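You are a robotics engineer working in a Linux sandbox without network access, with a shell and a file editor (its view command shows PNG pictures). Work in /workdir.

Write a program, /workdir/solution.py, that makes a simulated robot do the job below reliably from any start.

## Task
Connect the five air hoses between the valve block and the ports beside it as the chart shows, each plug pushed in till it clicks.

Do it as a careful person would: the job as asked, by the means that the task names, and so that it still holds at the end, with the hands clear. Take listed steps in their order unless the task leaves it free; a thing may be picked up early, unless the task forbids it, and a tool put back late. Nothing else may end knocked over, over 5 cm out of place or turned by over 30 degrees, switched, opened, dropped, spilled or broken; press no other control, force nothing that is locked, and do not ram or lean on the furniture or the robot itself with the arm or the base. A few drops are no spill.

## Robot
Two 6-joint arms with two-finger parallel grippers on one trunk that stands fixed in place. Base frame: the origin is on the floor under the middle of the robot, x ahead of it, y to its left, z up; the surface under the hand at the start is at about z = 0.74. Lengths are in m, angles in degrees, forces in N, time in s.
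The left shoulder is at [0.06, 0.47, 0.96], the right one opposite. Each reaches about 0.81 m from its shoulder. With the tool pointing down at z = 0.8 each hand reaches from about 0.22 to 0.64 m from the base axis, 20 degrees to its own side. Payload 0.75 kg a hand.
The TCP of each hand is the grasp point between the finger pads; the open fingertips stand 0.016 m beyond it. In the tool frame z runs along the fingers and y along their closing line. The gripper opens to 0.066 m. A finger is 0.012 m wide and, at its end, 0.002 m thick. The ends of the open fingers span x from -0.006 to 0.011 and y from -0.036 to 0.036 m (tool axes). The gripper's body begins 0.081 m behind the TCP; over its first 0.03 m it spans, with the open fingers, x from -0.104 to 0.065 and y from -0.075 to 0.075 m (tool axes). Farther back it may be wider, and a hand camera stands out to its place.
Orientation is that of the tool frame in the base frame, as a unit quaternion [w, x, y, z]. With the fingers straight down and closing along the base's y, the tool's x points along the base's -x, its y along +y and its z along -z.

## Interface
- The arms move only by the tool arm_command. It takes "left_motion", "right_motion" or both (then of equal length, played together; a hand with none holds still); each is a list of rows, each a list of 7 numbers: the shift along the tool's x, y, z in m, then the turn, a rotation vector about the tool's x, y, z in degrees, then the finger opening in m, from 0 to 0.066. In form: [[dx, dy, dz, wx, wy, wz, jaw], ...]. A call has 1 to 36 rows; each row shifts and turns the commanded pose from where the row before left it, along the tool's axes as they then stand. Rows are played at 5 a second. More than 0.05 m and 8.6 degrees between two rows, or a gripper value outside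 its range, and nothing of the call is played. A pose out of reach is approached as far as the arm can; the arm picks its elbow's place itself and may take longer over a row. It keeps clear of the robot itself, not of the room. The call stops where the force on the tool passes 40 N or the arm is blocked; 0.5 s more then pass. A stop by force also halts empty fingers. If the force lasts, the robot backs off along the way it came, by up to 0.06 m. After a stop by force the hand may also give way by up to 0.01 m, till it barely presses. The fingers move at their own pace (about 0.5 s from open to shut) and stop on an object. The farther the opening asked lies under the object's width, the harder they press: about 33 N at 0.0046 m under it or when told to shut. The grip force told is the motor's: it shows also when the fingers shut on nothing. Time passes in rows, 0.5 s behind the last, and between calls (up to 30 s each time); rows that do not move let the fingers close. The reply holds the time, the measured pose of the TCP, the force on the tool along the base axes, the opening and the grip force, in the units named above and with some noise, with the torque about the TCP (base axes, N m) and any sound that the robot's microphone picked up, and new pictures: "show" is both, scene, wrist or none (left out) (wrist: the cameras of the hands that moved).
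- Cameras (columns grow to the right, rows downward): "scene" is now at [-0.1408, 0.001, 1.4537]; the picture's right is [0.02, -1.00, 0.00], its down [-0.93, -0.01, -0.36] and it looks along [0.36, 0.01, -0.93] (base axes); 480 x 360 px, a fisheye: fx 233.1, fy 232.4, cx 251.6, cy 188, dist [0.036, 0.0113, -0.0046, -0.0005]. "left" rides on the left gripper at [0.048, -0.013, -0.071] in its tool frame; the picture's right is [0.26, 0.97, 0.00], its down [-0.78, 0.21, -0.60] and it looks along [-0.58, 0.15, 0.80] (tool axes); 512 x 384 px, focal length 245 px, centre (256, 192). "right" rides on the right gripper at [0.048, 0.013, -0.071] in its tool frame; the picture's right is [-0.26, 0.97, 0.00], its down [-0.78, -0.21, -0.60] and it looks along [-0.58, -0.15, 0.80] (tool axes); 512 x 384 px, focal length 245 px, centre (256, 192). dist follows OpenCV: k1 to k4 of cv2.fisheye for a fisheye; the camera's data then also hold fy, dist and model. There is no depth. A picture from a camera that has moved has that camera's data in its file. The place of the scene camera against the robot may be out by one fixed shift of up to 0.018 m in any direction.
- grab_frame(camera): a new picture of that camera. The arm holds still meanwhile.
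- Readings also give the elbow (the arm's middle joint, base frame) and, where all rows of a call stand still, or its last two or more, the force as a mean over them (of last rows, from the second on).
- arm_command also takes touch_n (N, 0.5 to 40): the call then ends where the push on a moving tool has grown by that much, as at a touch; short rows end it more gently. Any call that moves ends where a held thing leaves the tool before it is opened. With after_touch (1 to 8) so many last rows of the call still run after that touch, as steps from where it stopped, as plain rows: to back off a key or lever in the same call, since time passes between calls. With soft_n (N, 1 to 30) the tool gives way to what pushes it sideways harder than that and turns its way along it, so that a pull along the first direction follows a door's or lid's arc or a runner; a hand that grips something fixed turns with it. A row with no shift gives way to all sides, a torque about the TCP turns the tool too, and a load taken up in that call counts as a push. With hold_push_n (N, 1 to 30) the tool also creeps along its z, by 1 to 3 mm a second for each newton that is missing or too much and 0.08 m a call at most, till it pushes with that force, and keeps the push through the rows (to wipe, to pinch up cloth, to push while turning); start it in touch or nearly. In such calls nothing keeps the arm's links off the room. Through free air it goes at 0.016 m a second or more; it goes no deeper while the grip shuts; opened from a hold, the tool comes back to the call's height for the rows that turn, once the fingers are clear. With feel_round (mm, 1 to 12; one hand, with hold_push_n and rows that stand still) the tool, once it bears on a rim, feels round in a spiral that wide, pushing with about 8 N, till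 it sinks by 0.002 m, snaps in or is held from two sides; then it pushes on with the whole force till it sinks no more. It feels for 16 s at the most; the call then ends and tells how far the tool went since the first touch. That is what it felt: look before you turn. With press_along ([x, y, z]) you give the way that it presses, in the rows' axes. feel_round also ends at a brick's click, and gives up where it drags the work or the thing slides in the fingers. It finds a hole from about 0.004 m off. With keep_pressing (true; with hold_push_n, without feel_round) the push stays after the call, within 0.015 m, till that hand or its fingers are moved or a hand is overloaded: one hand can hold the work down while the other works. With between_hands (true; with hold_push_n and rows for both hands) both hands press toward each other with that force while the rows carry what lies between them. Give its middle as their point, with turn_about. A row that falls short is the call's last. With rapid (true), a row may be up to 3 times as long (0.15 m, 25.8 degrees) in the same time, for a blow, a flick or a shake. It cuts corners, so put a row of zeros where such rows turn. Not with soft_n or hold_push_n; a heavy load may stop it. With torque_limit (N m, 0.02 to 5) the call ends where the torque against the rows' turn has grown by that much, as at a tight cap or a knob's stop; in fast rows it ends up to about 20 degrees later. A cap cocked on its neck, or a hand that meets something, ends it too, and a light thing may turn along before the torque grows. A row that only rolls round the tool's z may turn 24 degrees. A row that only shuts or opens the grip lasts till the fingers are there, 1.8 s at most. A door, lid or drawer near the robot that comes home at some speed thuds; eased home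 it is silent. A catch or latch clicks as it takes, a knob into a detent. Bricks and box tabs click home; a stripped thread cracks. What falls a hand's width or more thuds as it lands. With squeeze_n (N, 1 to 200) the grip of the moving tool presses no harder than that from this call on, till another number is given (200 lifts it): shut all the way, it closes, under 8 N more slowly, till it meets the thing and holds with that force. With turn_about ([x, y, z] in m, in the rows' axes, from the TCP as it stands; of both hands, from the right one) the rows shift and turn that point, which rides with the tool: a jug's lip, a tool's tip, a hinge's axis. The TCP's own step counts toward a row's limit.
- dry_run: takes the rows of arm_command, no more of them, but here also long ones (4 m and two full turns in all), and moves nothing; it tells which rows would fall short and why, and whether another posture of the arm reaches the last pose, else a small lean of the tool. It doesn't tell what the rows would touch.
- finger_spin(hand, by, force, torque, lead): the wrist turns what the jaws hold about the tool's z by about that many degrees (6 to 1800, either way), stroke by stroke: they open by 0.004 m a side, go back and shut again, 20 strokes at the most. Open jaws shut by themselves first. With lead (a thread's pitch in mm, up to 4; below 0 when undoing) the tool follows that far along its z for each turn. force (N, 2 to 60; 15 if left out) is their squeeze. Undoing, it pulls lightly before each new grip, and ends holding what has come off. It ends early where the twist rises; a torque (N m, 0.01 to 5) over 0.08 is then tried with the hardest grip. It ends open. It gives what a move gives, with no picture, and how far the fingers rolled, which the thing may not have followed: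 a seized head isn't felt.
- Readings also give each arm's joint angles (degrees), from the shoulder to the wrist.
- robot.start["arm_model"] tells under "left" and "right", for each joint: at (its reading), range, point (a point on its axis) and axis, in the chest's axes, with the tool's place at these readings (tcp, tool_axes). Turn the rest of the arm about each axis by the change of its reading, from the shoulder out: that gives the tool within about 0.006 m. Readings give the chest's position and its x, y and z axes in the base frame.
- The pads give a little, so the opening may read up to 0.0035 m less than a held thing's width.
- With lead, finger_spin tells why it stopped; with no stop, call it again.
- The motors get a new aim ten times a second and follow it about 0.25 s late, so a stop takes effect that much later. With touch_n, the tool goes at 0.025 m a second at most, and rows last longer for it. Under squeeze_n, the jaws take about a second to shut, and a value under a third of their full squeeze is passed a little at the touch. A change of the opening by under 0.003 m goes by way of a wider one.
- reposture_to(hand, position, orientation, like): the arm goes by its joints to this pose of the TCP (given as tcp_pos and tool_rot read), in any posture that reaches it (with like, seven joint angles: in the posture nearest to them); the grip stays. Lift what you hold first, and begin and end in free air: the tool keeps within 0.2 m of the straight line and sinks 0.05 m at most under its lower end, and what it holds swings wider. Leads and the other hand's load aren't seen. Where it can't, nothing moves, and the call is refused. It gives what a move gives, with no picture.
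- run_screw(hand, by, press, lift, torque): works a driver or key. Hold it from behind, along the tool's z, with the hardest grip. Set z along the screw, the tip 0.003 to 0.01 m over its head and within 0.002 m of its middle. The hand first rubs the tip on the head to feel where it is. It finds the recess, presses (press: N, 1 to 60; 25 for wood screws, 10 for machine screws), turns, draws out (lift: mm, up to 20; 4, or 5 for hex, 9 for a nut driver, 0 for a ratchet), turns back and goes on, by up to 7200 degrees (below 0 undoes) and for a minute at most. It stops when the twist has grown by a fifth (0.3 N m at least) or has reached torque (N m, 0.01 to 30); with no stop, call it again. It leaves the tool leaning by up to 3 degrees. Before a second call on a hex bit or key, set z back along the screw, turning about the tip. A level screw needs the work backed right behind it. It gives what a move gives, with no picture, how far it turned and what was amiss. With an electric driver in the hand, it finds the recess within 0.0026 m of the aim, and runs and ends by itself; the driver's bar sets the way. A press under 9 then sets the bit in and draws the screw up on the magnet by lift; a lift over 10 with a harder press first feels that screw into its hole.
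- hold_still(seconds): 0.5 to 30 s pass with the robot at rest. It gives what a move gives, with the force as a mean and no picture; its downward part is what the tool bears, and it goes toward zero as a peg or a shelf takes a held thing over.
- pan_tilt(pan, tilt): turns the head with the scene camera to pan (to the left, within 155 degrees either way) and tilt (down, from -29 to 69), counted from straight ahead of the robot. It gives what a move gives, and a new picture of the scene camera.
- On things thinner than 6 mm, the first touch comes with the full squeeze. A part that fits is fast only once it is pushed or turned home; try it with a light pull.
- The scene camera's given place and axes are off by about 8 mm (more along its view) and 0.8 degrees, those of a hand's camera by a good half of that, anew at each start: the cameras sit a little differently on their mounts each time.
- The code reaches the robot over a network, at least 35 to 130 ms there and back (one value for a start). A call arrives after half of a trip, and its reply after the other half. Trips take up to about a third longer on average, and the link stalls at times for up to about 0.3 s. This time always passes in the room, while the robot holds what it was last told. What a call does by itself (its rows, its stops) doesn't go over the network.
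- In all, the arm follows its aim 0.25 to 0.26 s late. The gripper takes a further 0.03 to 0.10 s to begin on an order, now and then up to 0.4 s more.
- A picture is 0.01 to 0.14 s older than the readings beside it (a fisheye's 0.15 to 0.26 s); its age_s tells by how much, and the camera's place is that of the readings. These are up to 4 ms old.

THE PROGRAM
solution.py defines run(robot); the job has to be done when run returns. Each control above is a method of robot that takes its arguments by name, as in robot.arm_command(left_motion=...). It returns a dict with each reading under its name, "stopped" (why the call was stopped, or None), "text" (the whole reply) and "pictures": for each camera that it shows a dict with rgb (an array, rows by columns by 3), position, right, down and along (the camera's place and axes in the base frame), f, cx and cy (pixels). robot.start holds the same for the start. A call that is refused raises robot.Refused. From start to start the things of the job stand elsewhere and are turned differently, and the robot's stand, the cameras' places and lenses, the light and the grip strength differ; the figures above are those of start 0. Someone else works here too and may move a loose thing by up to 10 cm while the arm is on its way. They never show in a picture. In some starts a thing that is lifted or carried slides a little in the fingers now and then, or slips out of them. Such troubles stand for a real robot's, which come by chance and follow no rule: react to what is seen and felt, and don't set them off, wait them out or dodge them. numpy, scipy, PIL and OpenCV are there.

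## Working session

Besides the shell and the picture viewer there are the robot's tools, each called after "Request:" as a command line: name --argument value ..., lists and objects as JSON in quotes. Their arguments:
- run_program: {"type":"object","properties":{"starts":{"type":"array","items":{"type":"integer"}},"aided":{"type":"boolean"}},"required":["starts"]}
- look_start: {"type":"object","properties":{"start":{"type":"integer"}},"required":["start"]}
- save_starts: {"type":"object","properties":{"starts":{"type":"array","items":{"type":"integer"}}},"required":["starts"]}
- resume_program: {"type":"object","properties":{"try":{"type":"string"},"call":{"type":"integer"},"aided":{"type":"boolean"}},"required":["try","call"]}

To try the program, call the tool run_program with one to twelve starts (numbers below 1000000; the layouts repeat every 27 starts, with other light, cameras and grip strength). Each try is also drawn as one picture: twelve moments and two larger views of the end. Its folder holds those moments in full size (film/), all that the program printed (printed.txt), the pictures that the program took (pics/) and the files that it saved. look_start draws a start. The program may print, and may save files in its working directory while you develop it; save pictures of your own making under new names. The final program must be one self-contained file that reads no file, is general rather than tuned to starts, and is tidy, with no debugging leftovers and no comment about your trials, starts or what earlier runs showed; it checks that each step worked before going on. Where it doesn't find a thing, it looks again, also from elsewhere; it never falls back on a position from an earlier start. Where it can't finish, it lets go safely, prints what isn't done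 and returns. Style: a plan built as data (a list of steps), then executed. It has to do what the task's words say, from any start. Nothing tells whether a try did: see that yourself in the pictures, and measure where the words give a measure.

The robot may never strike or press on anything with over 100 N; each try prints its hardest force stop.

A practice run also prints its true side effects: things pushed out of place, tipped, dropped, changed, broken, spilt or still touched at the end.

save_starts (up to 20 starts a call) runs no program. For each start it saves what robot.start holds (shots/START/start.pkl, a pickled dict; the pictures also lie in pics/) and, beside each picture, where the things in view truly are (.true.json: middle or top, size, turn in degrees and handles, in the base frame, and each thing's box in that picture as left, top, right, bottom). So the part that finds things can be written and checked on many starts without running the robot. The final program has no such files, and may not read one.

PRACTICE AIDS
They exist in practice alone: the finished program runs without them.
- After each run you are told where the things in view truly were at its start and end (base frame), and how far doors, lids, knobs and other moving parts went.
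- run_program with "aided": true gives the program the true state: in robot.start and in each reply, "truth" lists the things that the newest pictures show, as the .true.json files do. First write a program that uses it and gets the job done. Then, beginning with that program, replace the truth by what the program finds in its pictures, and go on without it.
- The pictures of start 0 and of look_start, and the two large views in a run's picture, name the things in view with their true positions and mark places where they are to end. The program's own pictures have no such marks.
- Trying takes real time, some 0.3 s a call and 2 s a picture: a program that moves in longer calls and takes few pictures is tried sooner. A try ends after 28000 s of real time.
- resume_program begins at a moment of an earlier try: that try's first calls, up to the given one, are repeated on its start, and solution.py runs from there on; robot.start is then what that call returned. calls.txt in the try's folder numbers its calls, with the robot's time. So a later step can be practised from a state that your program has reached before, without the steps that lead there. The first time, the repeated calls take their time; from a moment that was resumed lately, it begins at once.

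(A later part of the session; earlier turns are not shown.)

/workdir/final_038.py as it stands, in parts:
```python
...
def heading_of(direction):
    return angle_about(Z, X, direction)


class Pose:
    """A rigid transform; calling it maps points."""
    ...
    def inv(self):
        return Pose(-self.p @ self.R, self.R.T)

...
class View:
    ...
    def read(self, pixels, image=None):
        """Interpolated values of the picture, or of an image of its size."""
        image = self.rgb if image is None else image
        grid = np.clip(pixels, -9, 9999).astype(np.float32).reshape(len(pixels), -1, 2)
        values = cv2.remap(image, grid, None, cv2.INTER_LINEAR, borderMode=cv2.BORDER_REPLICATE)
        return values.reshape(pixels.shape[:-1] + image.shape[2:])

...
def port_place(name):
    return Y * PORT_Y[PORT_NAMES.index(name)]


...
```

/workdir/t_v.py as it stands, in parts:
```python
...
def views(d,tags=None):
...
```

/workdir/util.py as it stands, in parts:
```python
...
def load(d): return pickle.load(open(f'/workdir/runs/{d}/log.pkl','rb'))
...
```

View /workdir/v/a.png

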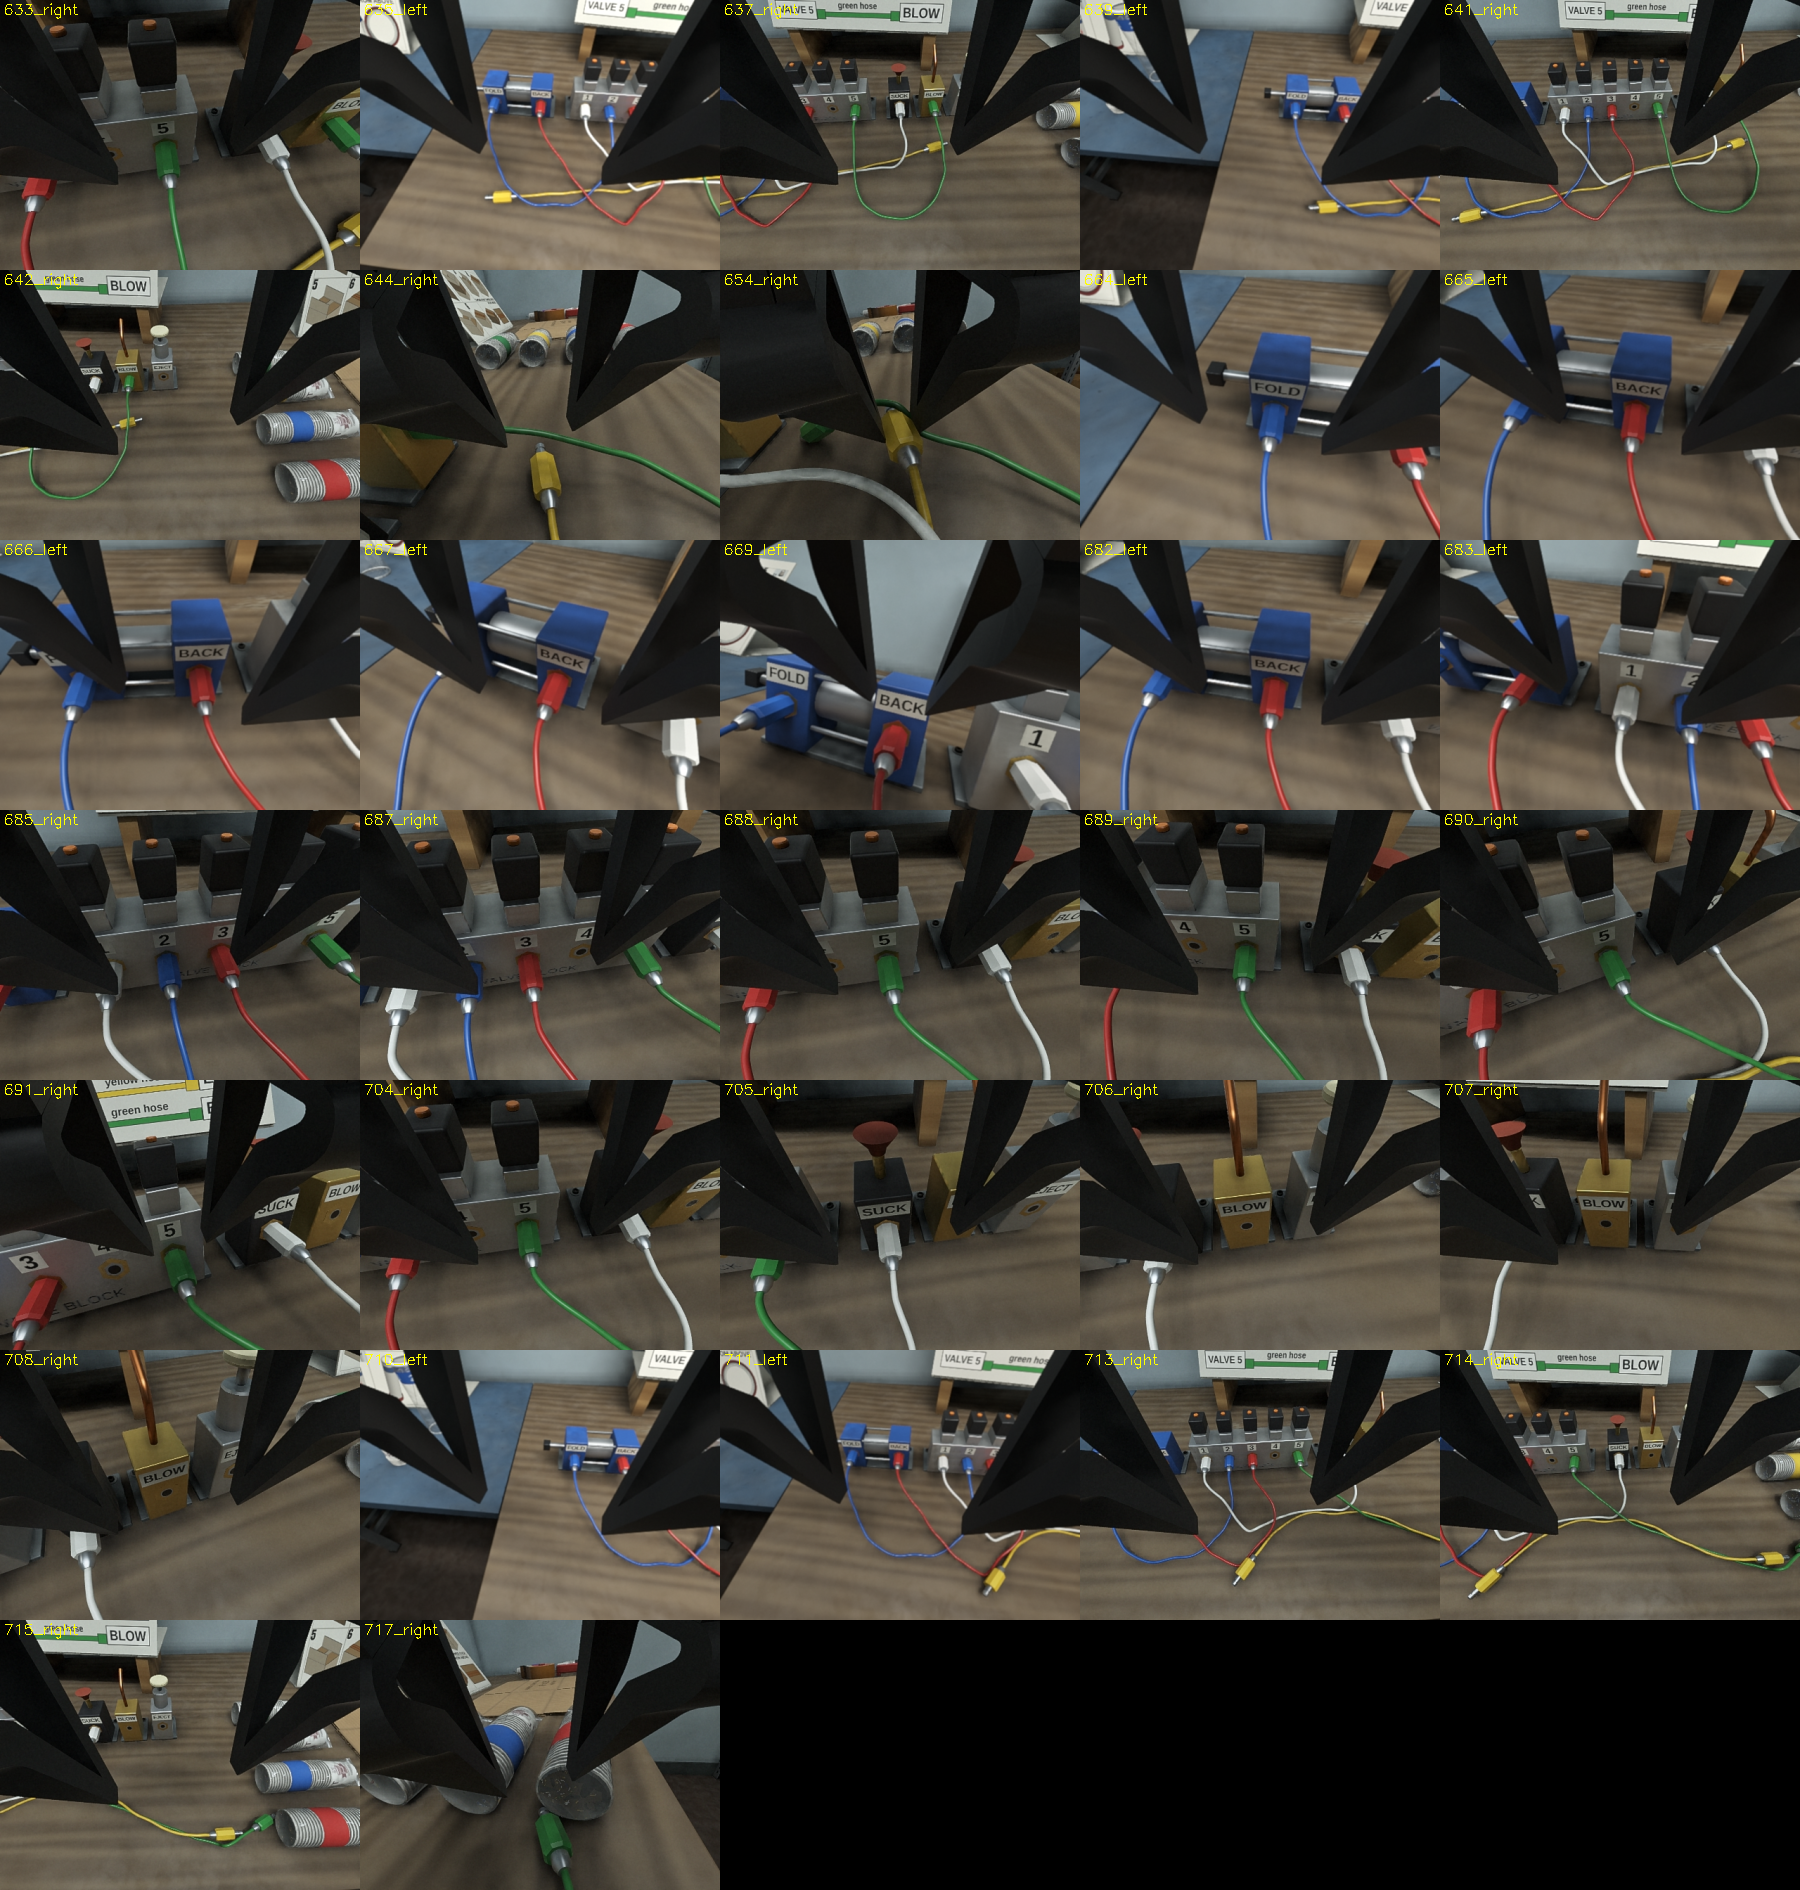

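```bash
cd /workdir && cat src/e_plug.py && python t_sheet.py 038_start227 644,654 880
```

```text
# ---------------------------------------------------------------- plugs
# A plug's frame sits in the middle of its coloured body: x toward the nose, z out of a flat.

TINTS = {"white": np.array([0.1, 0.3, 0.6]), "blue": np.array([-0.9, 0.1, 0.8]), "red": np.array([1.0, -0.8, -0.2]),
         "yellow": np.array([0.45, 0.65, -1.0]), "green": np.array([-0.7, 1.0, -0.3])}
# Profiles as (x, radius); the body has eight flats, its radius is that of their corners.
PROFILE = np.array([[-0.0138, 0.0076], [-0.0115, 0.00866], [0.0120, 0.00866], [0.0140, 0.0068],
                    [-0.0228, 0.0034], [-0.0185, 0.0051], [-0.0138, 0.0051],
                    [0.0140, 0.0036], [0.0258, 0.0036], [0.0270, 0.0025]])
BODY, TAIL, NOSE = PROFILE[:4], PROFILE[4:7], PROFILE[7:]
PLUG_RADIUS, HOSE_RADIUS, HOSE_LENGTH, TIP = 0.008, 0.003, 0.42, X * 0.027
# Chroma of the table top: red over green, and yellow over blue.
WOOD = np.array([0.13, 0.25])
PLAN_STEP = 0.0015


def lathe(profile, corners):
    angle = (np.arange(corners) + 0.5) * 2 * np.pi / corners
    return np.array([[x, r * np.cos(a), r * np.sin(a)] for x, r in profile for a in angle])


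def hull_of(view, pose, points):
    """Those points that make the silhouette of a convex body, clockwise in the picture."""
    pixels = view.project(pose(points)).astype(np.float32)
    return points[cv2.convexHull(pixels, returnPoints=False)[:, 0]]


def plug_outline(colour, held=False, seated=False):
    """Edges of a plug; a seated one hides its nose in the port."""
    def outline(view, pose):
        eye, tint = pose.inv()(view.pose.p), TINTS[colour]
        hulls = [hull_of(view, pose, lathe(*part)) for part in ((BODY, 8), (TAIL, 20), (NOSE, 16))]
        shapes = [view.project(pose(hull)).astype(np.float32) for hull in hulls]
        nearness = [0, 1 if eye[0] < BODY[0, 0] else -1, 1 if eye[0] > BODY[-1, 0] else -1]
        parts = []
        for part, hull in enumerate(hulls[:2] if seated else hulls):
            points, normals, tints = edge_samples(view, pose, ring_edges(hull, ANY if part else tint), 2)
            pixels = view.project(pose(points))
            depth = np.array([[cv2.pointPolygonTest(shape, tuple(at), True) for at in pixels] for shape in shapes])
            seen = view.shows(pixels) | (held & (points[:, 1] * np.sign(eye[1]) < 0.005))
            for other in range(3):
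                if nearness[other] > nearness[part]:
                    seen &= depth[other] < -1
            if part and colour != "white":
                tints[depth[0] > 0] = -tint
            parts.append((points[seen], normals[seen], tints[seen]))
        return [np.concatenate(column) for column in zip(*parts)]
    return outline


def silhouette(view, pose, points):
    return np.rint(np.clip(view.project(pose(hull_of(view, pose, points))), -2e4, 2e4)).astype(np.int32)


def paint(image, value, view, pose, points, margin=1):
    """Fills the silhouette of a convex body, as far as it lies before the camera."""
    points = points[view.pose.inv()(pose(points))[:, 2] > 0.01]
    if len(points) > 2:
        shape = silhouette(view, pose, points)
        cv2.fillConvexPoly(image, shape, value)
        cv2.polylines(image, [shape], True, value, 2 * margin)


def hide(view, pose, points, margin=2):
    """Marks a convex body as hiding what lies behind it."""
    paint(view.hidden, 1, view, pose, points, margin)


def colour_masks(view, bench=False):
    """For each hose colour, the pixels that show it. The table top serves as the colour reference.

    Where a pixel may show the blue `bench`, only a deeper blue than that counts."""
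    log = np.log(view.rgb + 8)
    shade = np.dstack([log[..., 0] - log[..., 1], log[..., :2].mean(2) - log[..., 2], log.mean(2)])
    wood = (np.abs(shade[..., :2] - WOOD) < [0.1, 0.15]).all(2) & (shade[..., 2] > 4) & (view.hidden == 0)
    shade -= np.median(shade[wood], 0) if wood.sum() > 2000 else np.r_[WOOD, 4.7]
    nearby = cv2.blur(shade[..., 2] * wood, (61, 61)) / (cv2.blur(wood.astype(np.float32), (61, 61)) + 0.02)
    red, yellow, light = shade[..., 0], shade[..., 1], shade[..., 2] - nearby
    masks = {"red": (red > 0.27) & (yellow < 0.7 * red),
             "green": (red < -0.3) & (yellow > 0.5 * red - 0.03),
             "blue": (yellow < -0.45) & (red < -0.1),
             "yellow": (yellow > 0.24 - 0.25 * np.clip(light, 0, 0.6)) & (np.abs(red + 0.04) < 0.18),
             "white": (light > 0.15) & (np.abs(yellow + 0.26) < 0.16) & (np.abs(red + 0.14) < 0.12)}
    if (masks["blue"] & bench).sum() > 1000:
        masks["blue"] &= ~bench | (yellow < np.median(yellow[masks["blue"] & bench]) - 0.14)
    return {colour: mask.astype(np.float32) for colour, mask in masks.items()}


def colour_share(view, mask, points):
    """The share of the visible points that show a colour; a half where too few are visible."""
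    pixels = view.project(points)
    seen = view.shows(pixels)
    return float(view.read(pixels[seen], mask).mean()) if seen.sum() > 2 else 0.5


def body_share(view, mask, plug):
    return colour_share(view, mask, plug(lattice((0.008, 0.002), (0.004, 0.002), (0, 1)) + [0.002, 0, 0.006]))


def rim_share(view, mask, plug):
    return colour_share(view, mask, plug(lattice((0.012, 0.003), (0.014, 0.028), (0, 1))))


def crowding(view, masks, colours, thing, height=0.0):
    """The share of the span of the open fingers round a thing, up to a height over it, that hoses take up."""
    span = lattice((0.009, 0.002), (0.015, 0.001), (height / 2, 0.006)) + [0.002, 0, height / 2]
    return sum(colour_share(view, masks[colour], level(thing)(span)) for colour in colours)


def bare_share(view, colour, plug):
    """The share of a plug's body that no other hose covers. Hides the plug's metal parts in the view."""
    masks, body = view.masks or colour_masks(view), np.zeros_like(view.hidden)
    cv2.fillConvexPoly(body, silhouette(view, plug, lathe(BODY * [1, 0.88], 8)), 1)
    hide(view, plug, lathe(np.r_[TAIL, [[-0.035, 0.005]]], 8))
    hide(view, plug, lathe(NOSE, 8))
    body = (body > 0) & (view.hidden == 0)
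    if body.sum() < 50:
        return 1.0
    if colour == "white":
        return 1 - sum(mask[body].mean() for other, mask in masks.items() if other != colour)
    return masks[colour][body].mean()


def pinched_share(view, colours):
    """The largest share of the gap between the shut fingers that one of these hoses takes up."""
    gap = lattice((0.005, 0.001), (view.opening / 2 + 0.001, 0.001), (0.012, 0.002)) + [0.007, 0, -0.002]
    shares = [colour_share(view, mask, view.tool(gap)) for name, mask in colour_masks(view).items() if name in colours]
    return max(shares, default=0)


def hose_share(view, mask, plug):
    run = np.arange(0.004, 0.02, 0.002)[:, None]
    return max(colour_share(view, mask, plug(X * TAIL[0, 0] + run * [-1, bend, -0.1]))
               for bend in np.arange(-0.45, 0.5, 0.15))


def plan_of(view, mask, window, half):
    """A mask as it would be seen from straight above a window of the table, and the places of its cells."""
    x, y = np.mgrid[-half[0]:half[0]:PLAN_STEP, -half[1]:half[1]:PLAN_STEP]
    places = window(np.dstack([x, y, 0 * x]))
    pixels = view.project(places)
    return view.read(pixels, mask) * view.shows(pixels), places


def plug_shape(along, across):
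    """Weights that answer to a plug's body with its hose behind it."""
    outside = np.maximum(np.abs(along) - 0.013, across - PLUG_RADIUS)
    body, rim = outside < 0, (outside > 0.003) & (outside < 0.008)
    hose = (np.abs(along + 0.031) < 0.007) & (across < HOSE_RADIUS)
    return body / body.sum() - rim / rim.sum() + 0.15 * hose / hose.sum()


def hose_shape(along, across):
    """Weights that answer to a straight piece of hose."""
    core = (np.abs(along) < 0.012) * np.maximum(0, 1 - (across / HOSE_RADIUS) ** 2)
    flanks = (np.abs(along) < 0.012) & (across > 0.005) & (across < 0.009)
    return core / core.sum() - 1.5 * flanks / flanks.sum()


def matches(plan, places, shape, least, count):
    """Places and headings at which a shape fits the plan, the best first."""
    x, y = np.mgrid[-26:27, -26:27] * PLAN_STEP
    headings, answers = np.arange(0, 360, 15), []
    for heading in headings:
        along, across, _ = np.moveaxis(np.dstack([x, y, 0 * x]) @ turn(Z * heading), 2, 0)
        answers.append(cv2.filter2D(plan, -1, shape(along, np.abs(across)), borderType=cv2.BORDER_CONSTANT))
    best, which = np.max(answers, 0), np.argmax(answers, 0)
    for _ in range(count):
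        at = np.unravel_index(best.argmax(), best.shape)
        if best[at] < least:
            break
        best[np.linalg.norm(places - places[at], axis=2) < 0.016] = 0
        yield places[at], headings[which[at]]


def find_plugs(view, mask, colour, window, half, raised=False):
    """Plugs of one colour that lie in a window of the table, as (quality, pose)."""
    outline, shifts, found = plug_outline(colour), lattice((0.004, 0.001), (0.004, 0.001), (0, 1)), []
    spread = [0.005, 0.005, 0.005, 15, 10, 8] if raised else [0.005, 0.005, 0.002, 4, 3, 8]
    for place, lie in matches(*plan_of(view, mask, window, half), plug_shape, 0.4, 4):
        fits = []
        for heading in (lie, lie + 180):
            poses = [Pose(place, window.R @ turn(Z * (heading + more))) for more in range(-24, 25, 8)]
            scores = np.array([shift_scores(view, outline, pose, shifts) for pose in poses])
            which, shift = np.unravel_index(scores.argmax(), scores.shape)
            plug, met = fit_outline(view, outline, poses[which].shifted(shifts[shift]), spread, reaches=(4, 3, 2))
            fits.append((met + 0.2 * hose_share(view, mask, plug) - 0.5 * rim_share(view, mask, plug), plug))
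        quality, plug = max(fits, key=lambda fit: fit[0])
        if quality > 0.55 and body_share(view, mask, plug) > 0.45:
            found.append((quality, plug))
    return found


def find_hose(view, masks, colour, window, half):
    """Pieces of one hose in a window of the table, as (crowding by the other hoses, pose)."""
    pieces = [Pose(place, window.R @ turn(Z * heading))
              for place, heading in matches(*plan_of(view, masks[colour], window, half), hose_shape, 0.5, 24)]
    return [(crowding(view, masks, set(TINTS) - {colour}, piece), piece) for piece in pieces]


def track_held(view, colour, expected, within):
    """Where a plug sits between the fingers (tool frame), and how much of its outline is met."""
    outline, spread = plug_outline(colour, held=True), [0.003, 0.0004, 0.003, 3, 6, 1]
    along, side = unit(expected.R[:, 0] * [1, 0, 1]), Y * np.sign(expected.R[1, 1])
    centred = view.tool * Pose(expected.p * [1, 0, 1], np.c_[along, side, np.cross(along, side)])
    shifts = lattice((within, within / 8), (0, 1), (within, within / 8)) @ centred.R.T
    fits = [fit_outline(view, outline, centred, spread, reaches=(3, 2, 2))]
    for tilt in (0, -8, 8, -16, 16, -28, 28):
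        pose = centred * Pose(R=turn(Y * tilt))
        scores = shift_scores(view, outline, pose, shifts)
        for _ in range(2):
            shift = shifts[scores.argmax()]
            scores[np.linalg.norm(shifts - shift, axis=1) < 0.003] = -1
            fits.append(fit_outline(view, outline, pose.shifted(shift), spread, reaches=(4, 3, 2)))
        if max(met for _, met in fits) > 0.65:
            break
    plug, met = max(fits, key=lambda fit: fit[1] - np.linalg.norm(centred.gap_to(fit[0]) * ([10] * 3 + [0.002] * 3)))
    return view.tool.inv() * plug, met
833 268 2
```

View /workdir/v/a.png

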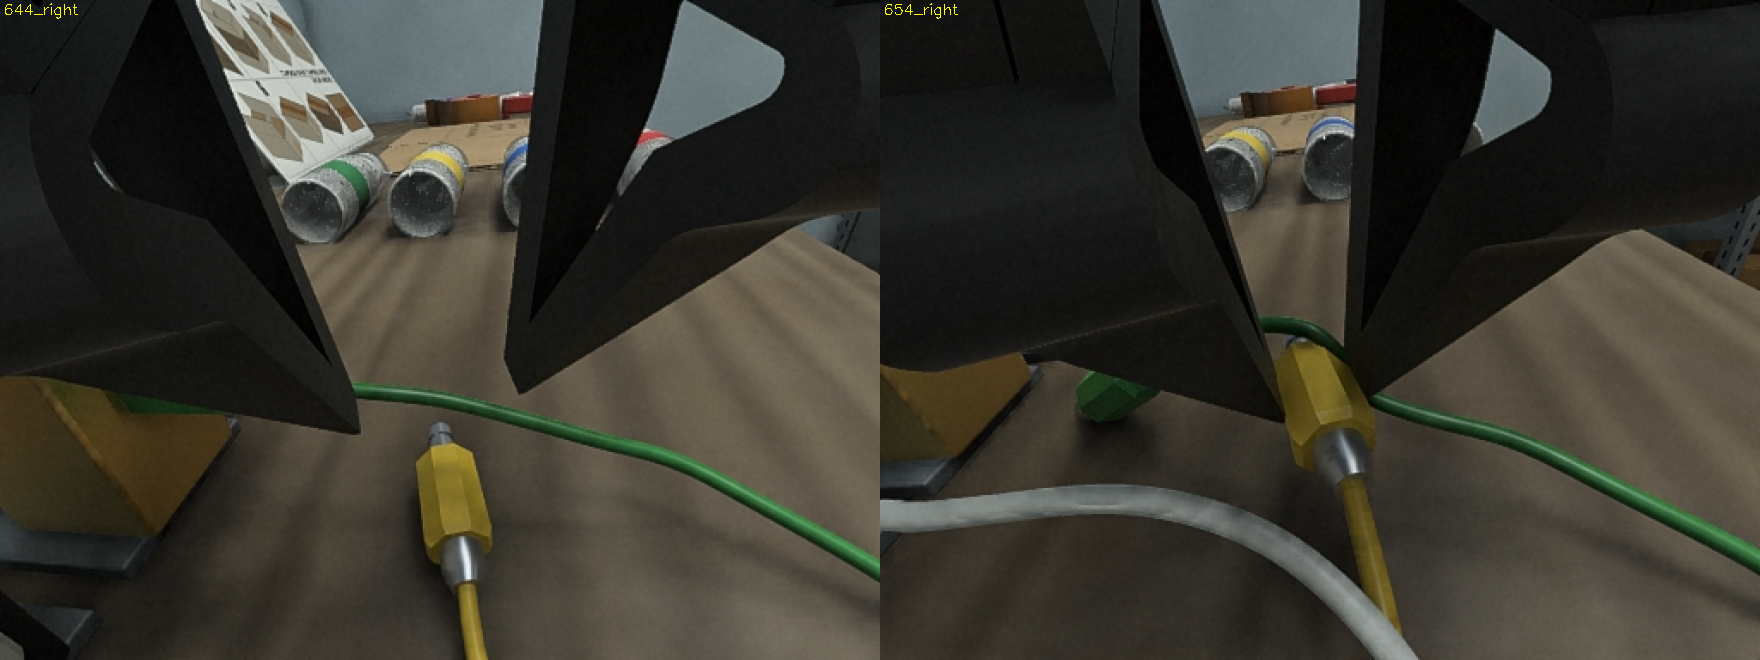

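```bash
cd /workdir && cat dbg.py && cat mk.sh summ.sh && ls -d runs/03[4-8]* | wc -l && ls runs/035_* -d | head -3 && ls $(ls runs/035_* -d | head -1) && grep -n "pick\|is_covered" $(ls runs/035_* -d | head -1)/out.txt | head -20
```

```text
# ======== development harness
import pickle, contextlib, time, traceback, sys
np.set_printoptions(precision=4, suppress=True, linewidth=170)
LIMIT = 10 ** 6
class Tap:
    def __init__(s, robot):
        s.r, s.start, s.Refused, s.log, s.truth = robot, robot.start, robot.Refused, [], []
    def __getattr__(s, n):
        def f(**k):
            if len(s.log) > LIMIT: raise RuntimeError('call limit of the harness')
            try: rep = getattr(s.r, n)(**k)
            except s.Refused as e:
                say('! refused', n, e); raise
            s.log.append((n, k, rep))
            if rep.get('truth'): s.truth = rep['truth']
            if rep.get('stopped') or rep.get('heard') not in (None, 'snap'): say('!', rep.get('heard'), (rep.get('stopped') or '')[11:70], rep.get('stops so far', ''))
            return rep
        return f
VIEWS = []; FEED = []; FP = []; DEPTH = [0]
def say(*a): print('%4d' % len(TAP.log), '  ' * DEPTH[0], *a)
def mm(v): return (np.array(v)*1000).round(1)
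def keep(tag, v, **k):
    c = lambda x: ('Pose', x.p, x.R) if isinstance(x, Pose) else x
    VIEWS.append(dict(tag=tag, call=len(TAP.log), pose=c(v.pose), tool=c(v.tool), focal=v.focal, opening=v.opening, q=v.q, **{a: c(b) for a, b in k.items()}))
def short(x):
    if isinstance(x, Pose):
        e = JOB.panel.inv() * x if JOB.panel else x
        return '<%.0f %.0f %.1f h%.0f t%.0f>' % (*(e.p * 1000 + [0, 0, 45]), heading_of(e.R[:, 0]), np.degrees(e.R[2, 0]))
    if isinstance(x, Grasp): return f'G({x.hand.name[0]} f{x.flip} p{x.pitch} l{x.lean} j{x.jaw*1000:.0f} room{JOB.clearance(x.open,x.jaw)*1000:.0f} ease{x.hand.ease(x.open):.0f})'
    if isinstance(x, Hand): return x.name
    if isinstance(x, View): return ''
    if isinstance(x, (list, tuple)): return '(' + ' '.join(short(y) for y in x) + ')'
    if isinstance(x, dict): return ' '.join(f'{k}:{short(y)}' for k, y in x.items())
    if isinstance(x, (float, np.floating)): return '%.3g' % x
    return str(x)
def truly(colour, p):
    T = [t for t in TAP.truth if t['name'] == colour + ' hose plug']
    if not T: return ''
    t = min(T, key=lambda t: np.linalg.norm(t['centre'] - p.p))
    return f"err{mm(p([.002,0,0]) - t['centre'])} {(heading_of(p.R[:,0]) - t['yaw']) % 180 - 90:.0f} tilt{t.get('tilt')}"
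def wrap(cls, name, enter=False, after=None):
    f = getattr(cls, name)
    def g(s, *a, **k):
        if enter: say(name, short(a)); DEPTH[0] += 1
        try: r = f(s, *a, **k)
        except Stuck:
            if name == 'spot_plug': keep('nospot', a[0], colour=a[1], plug=a[2], panel=s.panel, taken=dict(s.taken))
            raise
        finally: DEPTH[0] -= enter
        try: x = after(s, r, *a, **k) if after else short(r)
        except Exception as e: x = 'hook failed %r' % e
        if x and x != 'None': say(name, '->', x)
        return r
    setattr(cls, name, g)
def hooks():
    init = Job.__init__
    def i2(s, r):
        global JOB
        JOB = s; init(s, r)
    Job.__init__ = i2
    view = Hand.view
    def v2(s):
        global LAST
        LAST = view(s); return LAST
    Hand.view = v2
    G = globals(); MET = {}
    for n in ('track_held', 'track_panel'):
        def t(*a, f=G[n], n=n, **k):
            r = f(*a, **k); MET[n] = round(r[1], 2); return r
        G[n] = t
    def cal(s, r, name):
        h = s.hands[name == 'right']; e = [h.pose_at(q).gap_to(s.panel*t)*[1000,1000,1000,1,1,1] for g, q, t in s.sightings if g is h]
        return f'{name} n{len(e)} panel {s.panel.p} {turn_of(s.panel.R)[2]:.1f} f{h.focal[0]:.1f} mount{mm(h.mount.p)} faults{h.faults[:7].round(1)} max{np.abs(e).max(0).round(1)}'
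    def sf(s, r, st, colours):
        keep('survey', LAST, panel=s.panel, station=st, taken=dict(s.taken), found=[(c, q, p.p, p.R) for c, q, p in r])
        return short(st[:2]) + ' ' + ' '.join(f'{c[0]}{q:.2f}{short(p)}' for c, q, p in r)
    def spot(s, r, v, c, ex):
        keep('spot', v, colour=c, plug=r, panel=s.panel, taken=dict(s.taken)); return short(r) + f' crowd{crowding(v, v.masks, set(TINTS) - {c}, r):.2f} ' + truly(c, r)
    def heldtxt(s): return f"held{mm(s.held.p)} p{np.degrees(np.arcsin(s.held.R[2,0])):.0f} met{MET.get('track_held')} open{s.holder.opening}"
    def pick(s, r, c, *a):
        keep('held', LAST, colour=c, plug=LAST.tool * s.held); return f'{r} {heldtxt(s)} {truly(c, LAST.tool * s.held)}'
    def aim(s, r, v, c, port, panel):
        keep('aim', v, colour=c, plug=v.tool * s.held, panel=r, port=port, taken=dict(s.taken))
        return f"tip{mm((r.inv() * v.tool * s.held)(TIP) - port_place(port))} d{mm(r(port_place(port)) - panel(port_place(port)))} met{MET['track_panel']} {heldtxt(s)}"
    def feed(s, r, panel, port, roll):
        t = ' '.join(FEED); FEED.clear(); FP.clear(); return f'{r} {t}'
    f0 = Job.feed
    def f1(s, *a):
        FP[:] = a[:2]
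        try: return f0(s, *a)
        finally: FP.clear()
    Job.feed = f1
    def seated(s, r, v, c, port): keep('seated', v, colour=c, port=port, panel=s.panel, taken=dict(s.taken), ok=r and r[1]); return f'{port} {r and mm(r[1])} ' + str([t['centre'][0] for t in TAP.truth if t['name'] == c + ' hose plug' and abs(t['centre'][1] + .02 - port_place(port)[1]) < .13 and t['centre'][2] > .775]) if not r or r[1] > .001 else ''
    def go(s, r, pose, *a, **k):
        e = s.pose.gap_to(pose)
        if FP:
            FEED.append('%.1f,%.1f,%.1f' % tuple(JOB.tip_at(*FP) * 1000) + ('P%.0f' % np.linalg.norm(s.push) if s.push.any() else '') + '*' * s.clicked); return
        if (k.get('touch') and (r or np.linalg.norm(e[:3]) > .003)) or np.linalg.norm(e[:3]) > .007 or np.linalg.norm(e[3:]) > 4:
            return f"{r if k.get('touch') else ''} off{mm(-e[:3])} {np.linalg.norm(e[3:]):.0f} F{s.force} open{s.opening}" + (f' q{s.q.round()} want{s.joints_for(pose).round()}' if np.linalg.norm(e[:3]) > .012 else '')
    wrap(Job, 'calibrate', after=cal); wrap(Job, 'search_from', after=sf); wrap(Job, 'spot_plug', after=spot); wrap(Job, 'spot_hose', after=lambda s, r, v, c, e: keep('hose', v, colour=c, plug=r, panel=s.panel, taken=dict(s.taken)) or short(r)); wrap(Job, 'choose'); wrap(Job, 'close_on', after=lambda s, r, c, g, *h: g.radius < .005 and f'open{g.hand.opening}')
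    wrap(Job, 'pick', True, pick); wrap(Job, 'aim_at', after=aim); wrap(Job, 'feed', after=feed); wrap(Job, 'plug_in_port', after=seated); wrap(Hand, 'go', after=go)
    wrap(Job, 'set_down', True, lambda s, r, c, *a: short(s.last_seen[c][-1])); wrap(Job, 'push_home', True); wrap(Job, 'let_go', True); wrap(Job, 'check_ports', True)
    wrap(Job, 'look_from', after=lambda s, r, st, p: keep('chart', r, panel=s.panel) if p else None)
    wrap(Job, 'slide_for', after=lambda s, r, *a: r is not None and 'SLIDE')
    wrap(Job, 'is_covered', after=lambda s, r, *a: r and 'COVERED')
    wrap(Job, 'read_chart', True, lambda s, r: str(s.lines))
    for n in ('pick_by_hose', 'push_again', 'draw_through', 'bring_out'):
        if hasattr(Job, n): wrap(Job, n, True)
main = run
def run(robot):
    global TAP
    TAP = Tap(robot); hooks(); t0 = time.time()
    try:
        with open('out.txt', 'w', buffering=1) as f, contextlib.redirect_stdout(f):
            main(TAP); print('real', round(time.time() - t0), 'cpu', round(time.process_time()))
    finally:
        pickle.dump(VIEWS, open('views.pkl', 'wb'))
        pickle.dump([('start', {}, robot.start)] + TAP.log, open('log.pkl', 'wb'))
cd /workdir; cat src/*.py dbg.py > solution.py; python -m py_compile solution.py
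for d in "$@"; do f=$d/out.txt; echo "== ${d#runs/} pick $(grep -c ' pick (' $f) hose $(grep -c 'pick_by_hose (' $f) down $(grep -c 'set_down (' $f) feed $(grep -c 'feed -> T' $f)+$(grep -c 'feed -> F' $f) again $(grep -c 'push_again (' $f) $(tail -1 $f | cut -c1-40)"; grep -E "NOT|Error" $f; grep trouble $f | cut -c11-90 | sed 's/ in row [0-9]* ([a-z]* hand)//' | sort | uniq -c; done
41
runs/035_start212
runs/035_start213
runs/035_start214
calls.txt
film
film.png
pics
printed.txt
solution.pygrep: runs/035_start212/out.txt: No such file or directory
```

```bash
cd /workdir && ls runs/*/views.pkl | awk -F/ '{print substr($2,1,3)}' | uniq -c | tr '\n' ' '; cat > t_lane.py <<'E'
import glob,pickle,re,numpy as np,importlib.util
sp=importlib.util.spec_from_file_location('S','final_038.py'); S=importlib.util.module_from_spec(sp); sp.loader.exec_module(S)
P=lambda t:S.Pose(t[1],t[2])
n=0
for f in sorted(glob.glob('runs/*/views.pkl')):
    d=f.split('/')[1]
    if int(d[:3])<20: continue
    try: V=pickle.load(open(f,'rb'))
    except Exception as e: continue
    L=open(f'runs/{d}/out.txt').read().splitlines()
    for v in V:
        if v['tag']!='spot' or not v.get('taken'): continue
        n+=1
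        e=P(v['panel']).inv()*P(v['plug']); x,y,_=e.p
        port=min(v['taken'],key=lambda p:abs(S.port_place(p)[1]-y)); dy=y-S.port_place(port)[1]
        if x>-0.14 and abs(dy)<0.03:
            nxt=[l.strip() for l in L if (m:=re.match(r'\s*(\d+) ',l)) and v['call']<=int(m[1])<=v['call']+14]
            i=next(i for i,l in enumerate(L) if (m:=re.match(r'\s*(\d+) ',l)) and int(m[1])>=v['call'])
            t=' '.join(k for l in L[i:i+9] for k in ('COVERED','SLIDE','pick_by_hose (','pop','pick -> True','pick -> False','in the fingers','between the fingers','spot_plug') if k in l)
            print(d,v['call'],v['colour'],port,v['taken'][port],'x%.0f dy%.0f h%.0f'%(x*1000,dy*1000,S.heading_of(e.R[:,0])),t)
print(n)
E
python t_lane.py
```

```text
      1 008       1 009       1 010       1 011       2 012       6 014       2 018       8 019      10 020      10 021       3 022       8 023       2 024       8 025       8 027       1 029       8 032      12 033       4 036       1 037 020_start0 238 red FOLD blue x-140 dy-14 h103 spot_plug pick -> True
020_start13 197 red FOLD blue x-131 dy-25 h96 spot_plug COVERED pick_by_hose (
020_start14 248 white BACK red x-113 dy-19 h65 spot_plug COVERED pick_by_hose (
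020_start14 261 white BACK red x-109 dy-20 h58 spot_plug COVERED pick_by_hose (
020_start15 408 green 2 blue x-113 dy8 h85 spot_plug COVERED pick_by_hose (
020_start15 555 red SUCK white x-115 dy29 h-75 spot_plug COVERED pick_by_hose (
020_start15 576 red SUCK white x-116 dy29 h-74 spot_plug COVERED pick_by_hose (
020_start20 280 white 2 blue x-135 dy-21 h53 spot_plug pick -> True
020_start22 370 green 2 blue x-90 dy13 h77 spot_plug pick -> False
020_start25 191 red FOLD blue x-78 dy15 h76 spot_plug COVERED pick_by_hose (
020_start25 299 green SUCK white x-89 dy-26 h-76 spot_plug pick -> True
020_start7 432 green 2 blue x-138 dy-19 h92 spot_plug COVERED pick_by_hose (
021_start1 312 white 2 blue x-101 dy14 h81 spot_plug COVERED pick_by_hose (
021_start1 402 green 3 red x-62 dy-4 h92 spot_plug COVERED pick_by_hose (
021_start1 428 green 3 red x-74 dy-3 h70 spot_plug COVERED pick_by_hose (
021_start1 457 green 3 red x-83 dy-5 h35 spot_plug COVERED pick_by_hose (
021_start1 482 green 3 red x-138 dy18 h33 spot_plug COVERED pick_by_hose (
021_start11 428 yellow BLOW green x-81 dy7 h-72 spot_plug pick -> True
021_start4 339 green SUCK white x-123 dy-25 h-70 spot_plug pick -> True
021_start5 233 red FOLD blue x-134 dy15 h145 spot_plug COVERED pick_by_hose (
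021_start5 303 white 2 blue x-137 dy15 h90 spot_plug pick -> True
021_start8 378 green 3 red x-94 dy-11 h71 spot_plug COVERED pick_by_hose (
024_start17 334 white 3 red x-121 dy20 h106 spot_plug SLIDE pick -> True
024_start24 335 yellow BLOW green x-137 dy-11 h-91 spot_plug COVERED pick_by_hose (
025_start11 317 white 2 blue x-131 dy6 h127 spot_plug SLIDE pick -> True
025_start11 480 yellow 3 red x-138 dy-5 h105 spot_plug COVERED pick_by_hose (
025_start18 330 white 2 blue x-55 dy27 h27 spot_plug pick -> True
025_start19 279 white 3 red x-123 dy18 h42 spot_plug COVERED pick_by_hose (
025_start23 161 red FOLD blue x-137 dy-28 h90 spot_plug pick -> True
027_start115 460 green 3 red x-124 dy-17 h99 spot_plug COVERED pick_by_hose (
027_start115 474 green 3 red x-112 dy-23 h54 spot_plug COVERED pick_by_hose (
027_start119 466 yellow BLOW green x-111 dy-0 h-86 spot_plug COVERED pick_by_hose (
027_start121 324 green SUCK white x-10 dy12 h-99 spot_plug pick_by_hose (
027_start121 376 green SUCK white x-110 dy20 h-117 spot_plug COVERED pick_by_hose (
027_start121 394 green SUCK white x-110 dy19 h-114 spot_plug COVERED pick_by_hose (
027_start121 560 green 5 green x-135 dy11 h-137 spot_plug pick -> False spot_plug
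027_start122 162 red 2 blue x-117 dy-20 h94 spot_plug pick -> True
027_start123 247 white 2 blue x-119 dy24 h63 spot_plug spot_plug COVERED pick_by_hose (
027_start123 250 white 2 blue x-120 dy24 h61 spot_plug COVERED pick_by_hose (
027_start123 353 green 3 red x-109 dy-19 h78 spot_plug pick -> True
027_start125 479 green 2 blue x-120 dy-16 h131 spot_plug pick_by_hose (
027_start125 499 green 2 blue x-127 dy4 h111 spot_plug SLIDE pick -> True
032_start144 603 blue 4 yellow x-56 dy18 h27 spot_plug COVERED pick_by_hose (
032_start144 633 blue 4 yellow x-91 dy9 h-23 spot_plug spot_plug COVERED pick_by_hose (
032_start144 636 blue 4 yellow x-83 dy7 h-26 spot_plug COVERED pick_by_hose (
032_start144 889 red 4 yellow x-94 dy-8 h-24 spot_plug pick -> True
032_start145 333 white 2 blue x-127 dy-10 h83 spot_plug COVERED pick_by_hose (
032_start146 466 yellow BLOW green x-76 dy13 h-85 spot_plug SLIDE pick -> True
032_start148 333 green SUCK white x-9 dy17 h-75 spot_plug pick_by_hose (
032_start148 356 green SUCK white x-25 dy16 h-63 spot_plug pick -> False pop
032_start148 566 white BLOW green x-63 dy1 h-25 spot_plug COVERED pick_by_hose (
032_start148 586 white BLOW green x-79 dy13 h-21 spot_plug SLIDE pick -> False
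032_start171 664 yellow 3 red x-129 dy-9 h99 spot_plug COVERED pick_by_hose (
033_start136 326 white 2 blue x-135 dy-4 h93 spot_plug COVERED pick_by_hose (
033_start139 358 green SUCK white x-134 dy11 h-80 spot_plug pick -> True
033_start140 228 red FOLD blue x-103 dy-8 h84 spot_plug COVERED pick_by_hose (
033_start143 368 green 3 red x-79 dy-13 h51 spot_plug SLIDE pick -> True
033_start169 466 green 3 red x-118 dy4 h39 spot_plug SLIDE pick -> True
033_start173 565 yellow BLOW green x-74 dy11 h-81 spot_plug SLIDE pick -> True
033_start174 286 red FOLD blue x-96 dy-14 h98 spot_plug COVERED pick_by_hose (
033_start174 310 red FOLD blue x-92 dy-13 h98 spot_plug SLIDE pick -> True
033_start175 313 white 2 blue x-76 dy-1 h130 spot_plug COVERED pick_by_hose (
033_start175 334 white 2 blue x-75 dy-1 h131 spot_plug COVERED pick_by_hose (
033_start175 356 white 2 blue x-116 dy-5 h141 spot_plug COVERED pick_by_hose (
033_start175 370 white 2 blue x-117 dy-9 h144 spot_plug pick -> False spot_plug
033_start175 506 green SUCK white x-15 dy15 h-86 spot_plug pick_by_hose ( pick -> False
740
```

```bash
cd /workdir && cat t_last.py && python t_last.py a 038_start221 038_start222 038_start224 038_start299
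```

```text
import sys,glob,cv2,numpy as np,os
rows=[]
for d in sys.argv[2:]:
    F=sorted([f for f in glob.glob(f'runs/{d}/pics/*.png') if 'scene' not in f],key=lambda f:int(os.path.basename(f).split('_')[0]))[-12:]
    ims=[]
    for f in F:
        im=cv2.imread(f); s=1 if 'left' in f else -1
        cx=256-s*15
        im=im[100:320,cx-75:cx+75].copy(); cv2.putText(im,d[9:]+' '+os.path.basename(f)[:5],(2,12),0,.42,(0,255,255),1); ims.append(im)
    rows.append(np.hstack(ims))
cv2.imwrite(f'v/{sys.argv[1]}.png',np.vstack(rows))
```

View /workdir/v/a.png

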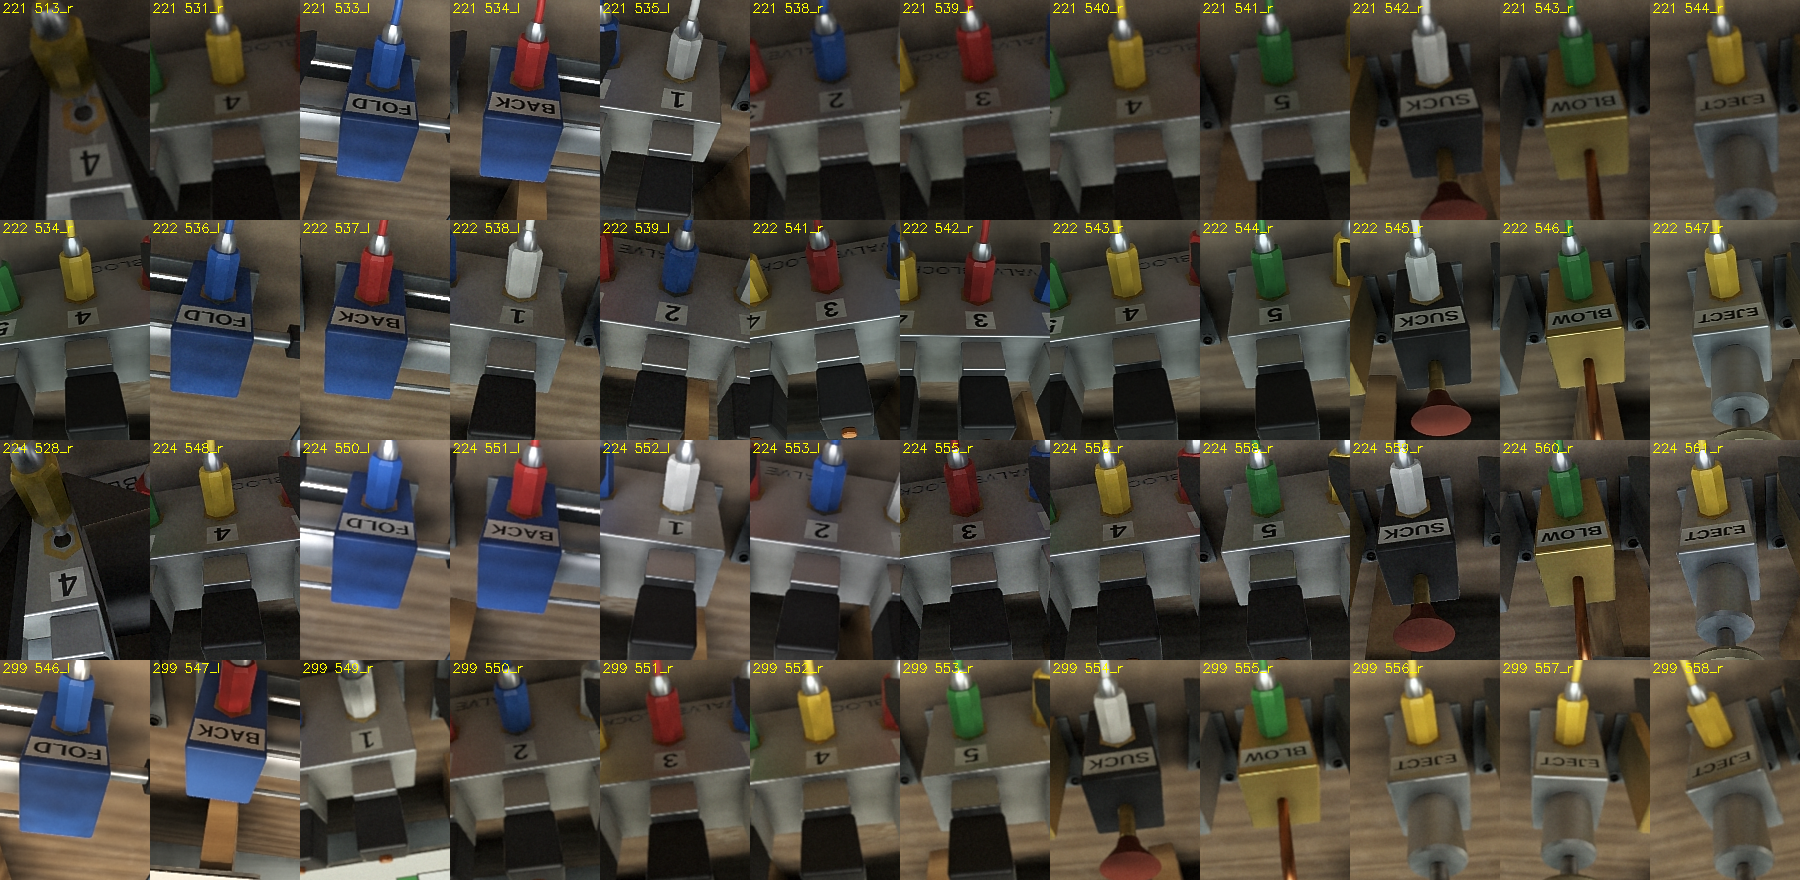

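```bash
cd /workdir && sed -n 1,60p src/b_view.py && cat runs/038_start227/pics/642_right.json && python t_last.py a 038_start326 038_start228 038_start229 038_start230 038_start231 038_start232 038_start233
```

```text
# ---------------------------------------------------------------- pictures

BRIGHT, DARK, ANY = np.full(3, 1 / 3), np.full(3, -1 / 3), np.zeros(3)


class View:
    """A picture with the pose of its camera in the base frame."""

    def __init__(self, picture):
        self.rgb = cv2.GaussianBlur(np.asarray(picture["rgb"], np.float32), (0, 0), 0.6)
        self.soft = np.log(cv2.GaussianBlur(self.rgb, (0, 0), 1.2) + 8)
        axes = np.array([picture["right"], picture["down"], picture["along"]]).T
        self.pose = Pose(picture["position"], Rotation.from_matrix(axes).as_matrix())
        self.focal = np.array([picture["f"], picture.get("fy", picture["f"])])
        self.centre = np.array([picture["cx"], picture["cy"]]) - 0.5
        self.hidden, self.masks = np.zeros(self.rgb.shape[:2], np.uint8), None

    def project(self, points):
        c = self.pose.inv()(points)
        return self.centre + self.focal * c[..., :2] / np.maximum(c[..., 2:], 1e-3)

    def read(self, pixels, image=None):
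        """Interpolated values of the picture, or of an image of its size."""
        image = self.rgb if image is None else image
        grid = np.clip(pixels, -9, 9999).astype(np.float32).reshape(len(pixels), -1, 2)
        values = cv2.remap(image, grid, None, cv2.INTER_LINEAR, borderMode=cv2.BORDER_REPLICATE)
        return values.reshape(pixels.shape[:-1] + image.shape[2:])

    def shows(self, pixels):
        """Whether pixels lie in the picture and clear of the fingers."""
        size = np.array(self.hidden.shape[::-1])
        inside = ((pixels > 2) & (pixels < size - 3)).all(-1)
        index = np.clip(np.rint(pixels), 0, size - 1).astype(int)
        return inside & (self.hidden[index[..., 1], index[..., 0]] == 0)


def ring_edges(corners, tint):
    """Edges (from, to, tint) round a polygon that runs clockwise in the picture."""
    return [(a, b, tint) for a, b in zip(corners, np.roll(corners, -1, 0))]


def edge_samples(view, pose, edges, spacing=2.5):
    """Points along model edges, with their outward normals in the picture and their tints."""
    a, b, tint = (np.array(column, float) for column in zip(*edges))
    run = view.project(pose(b)) - view.project(pose(a))
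    count = np.clip(np.rint(np.linalg.norm(run, axis=1) / spacing), 1, 60).astype(int)
    edge = np.repeat(np.arange(len(a)), count)
    share = np.concatenate([(np.arange(n) + 0.5) / n for n in count])[:, None]
    points = a[edge] + (b - a)[edge] * share
    run = unit(view.project(pose(points + (b - a)[edge] * 0.01)) - view.project(pose(points)))
    return points, np.c_[run[:, 1], -run[:, 0]], tint[edge]


def visible_samples(view, pose, edges):
    points, normals, tints = edge_samples(view, pose, edges)
    seen = view.shows(view.project(pose(points))) & (view.pose.inv()(pose(points))[:, 2] > 0.03)
    return points[seen], normals[seen], tints[seen]

{"position": [0.2581, -0.3859, 1.0244], "right": [0.0971, 0.9953, 0.0075], "down": [0.7902, -0.0817, 0.6075], "along": [0.6052, -0.0531, -0.7943], "f": 245.2, "cx": 256.0, "cy": 192.0, "age_s": 0.113}
```

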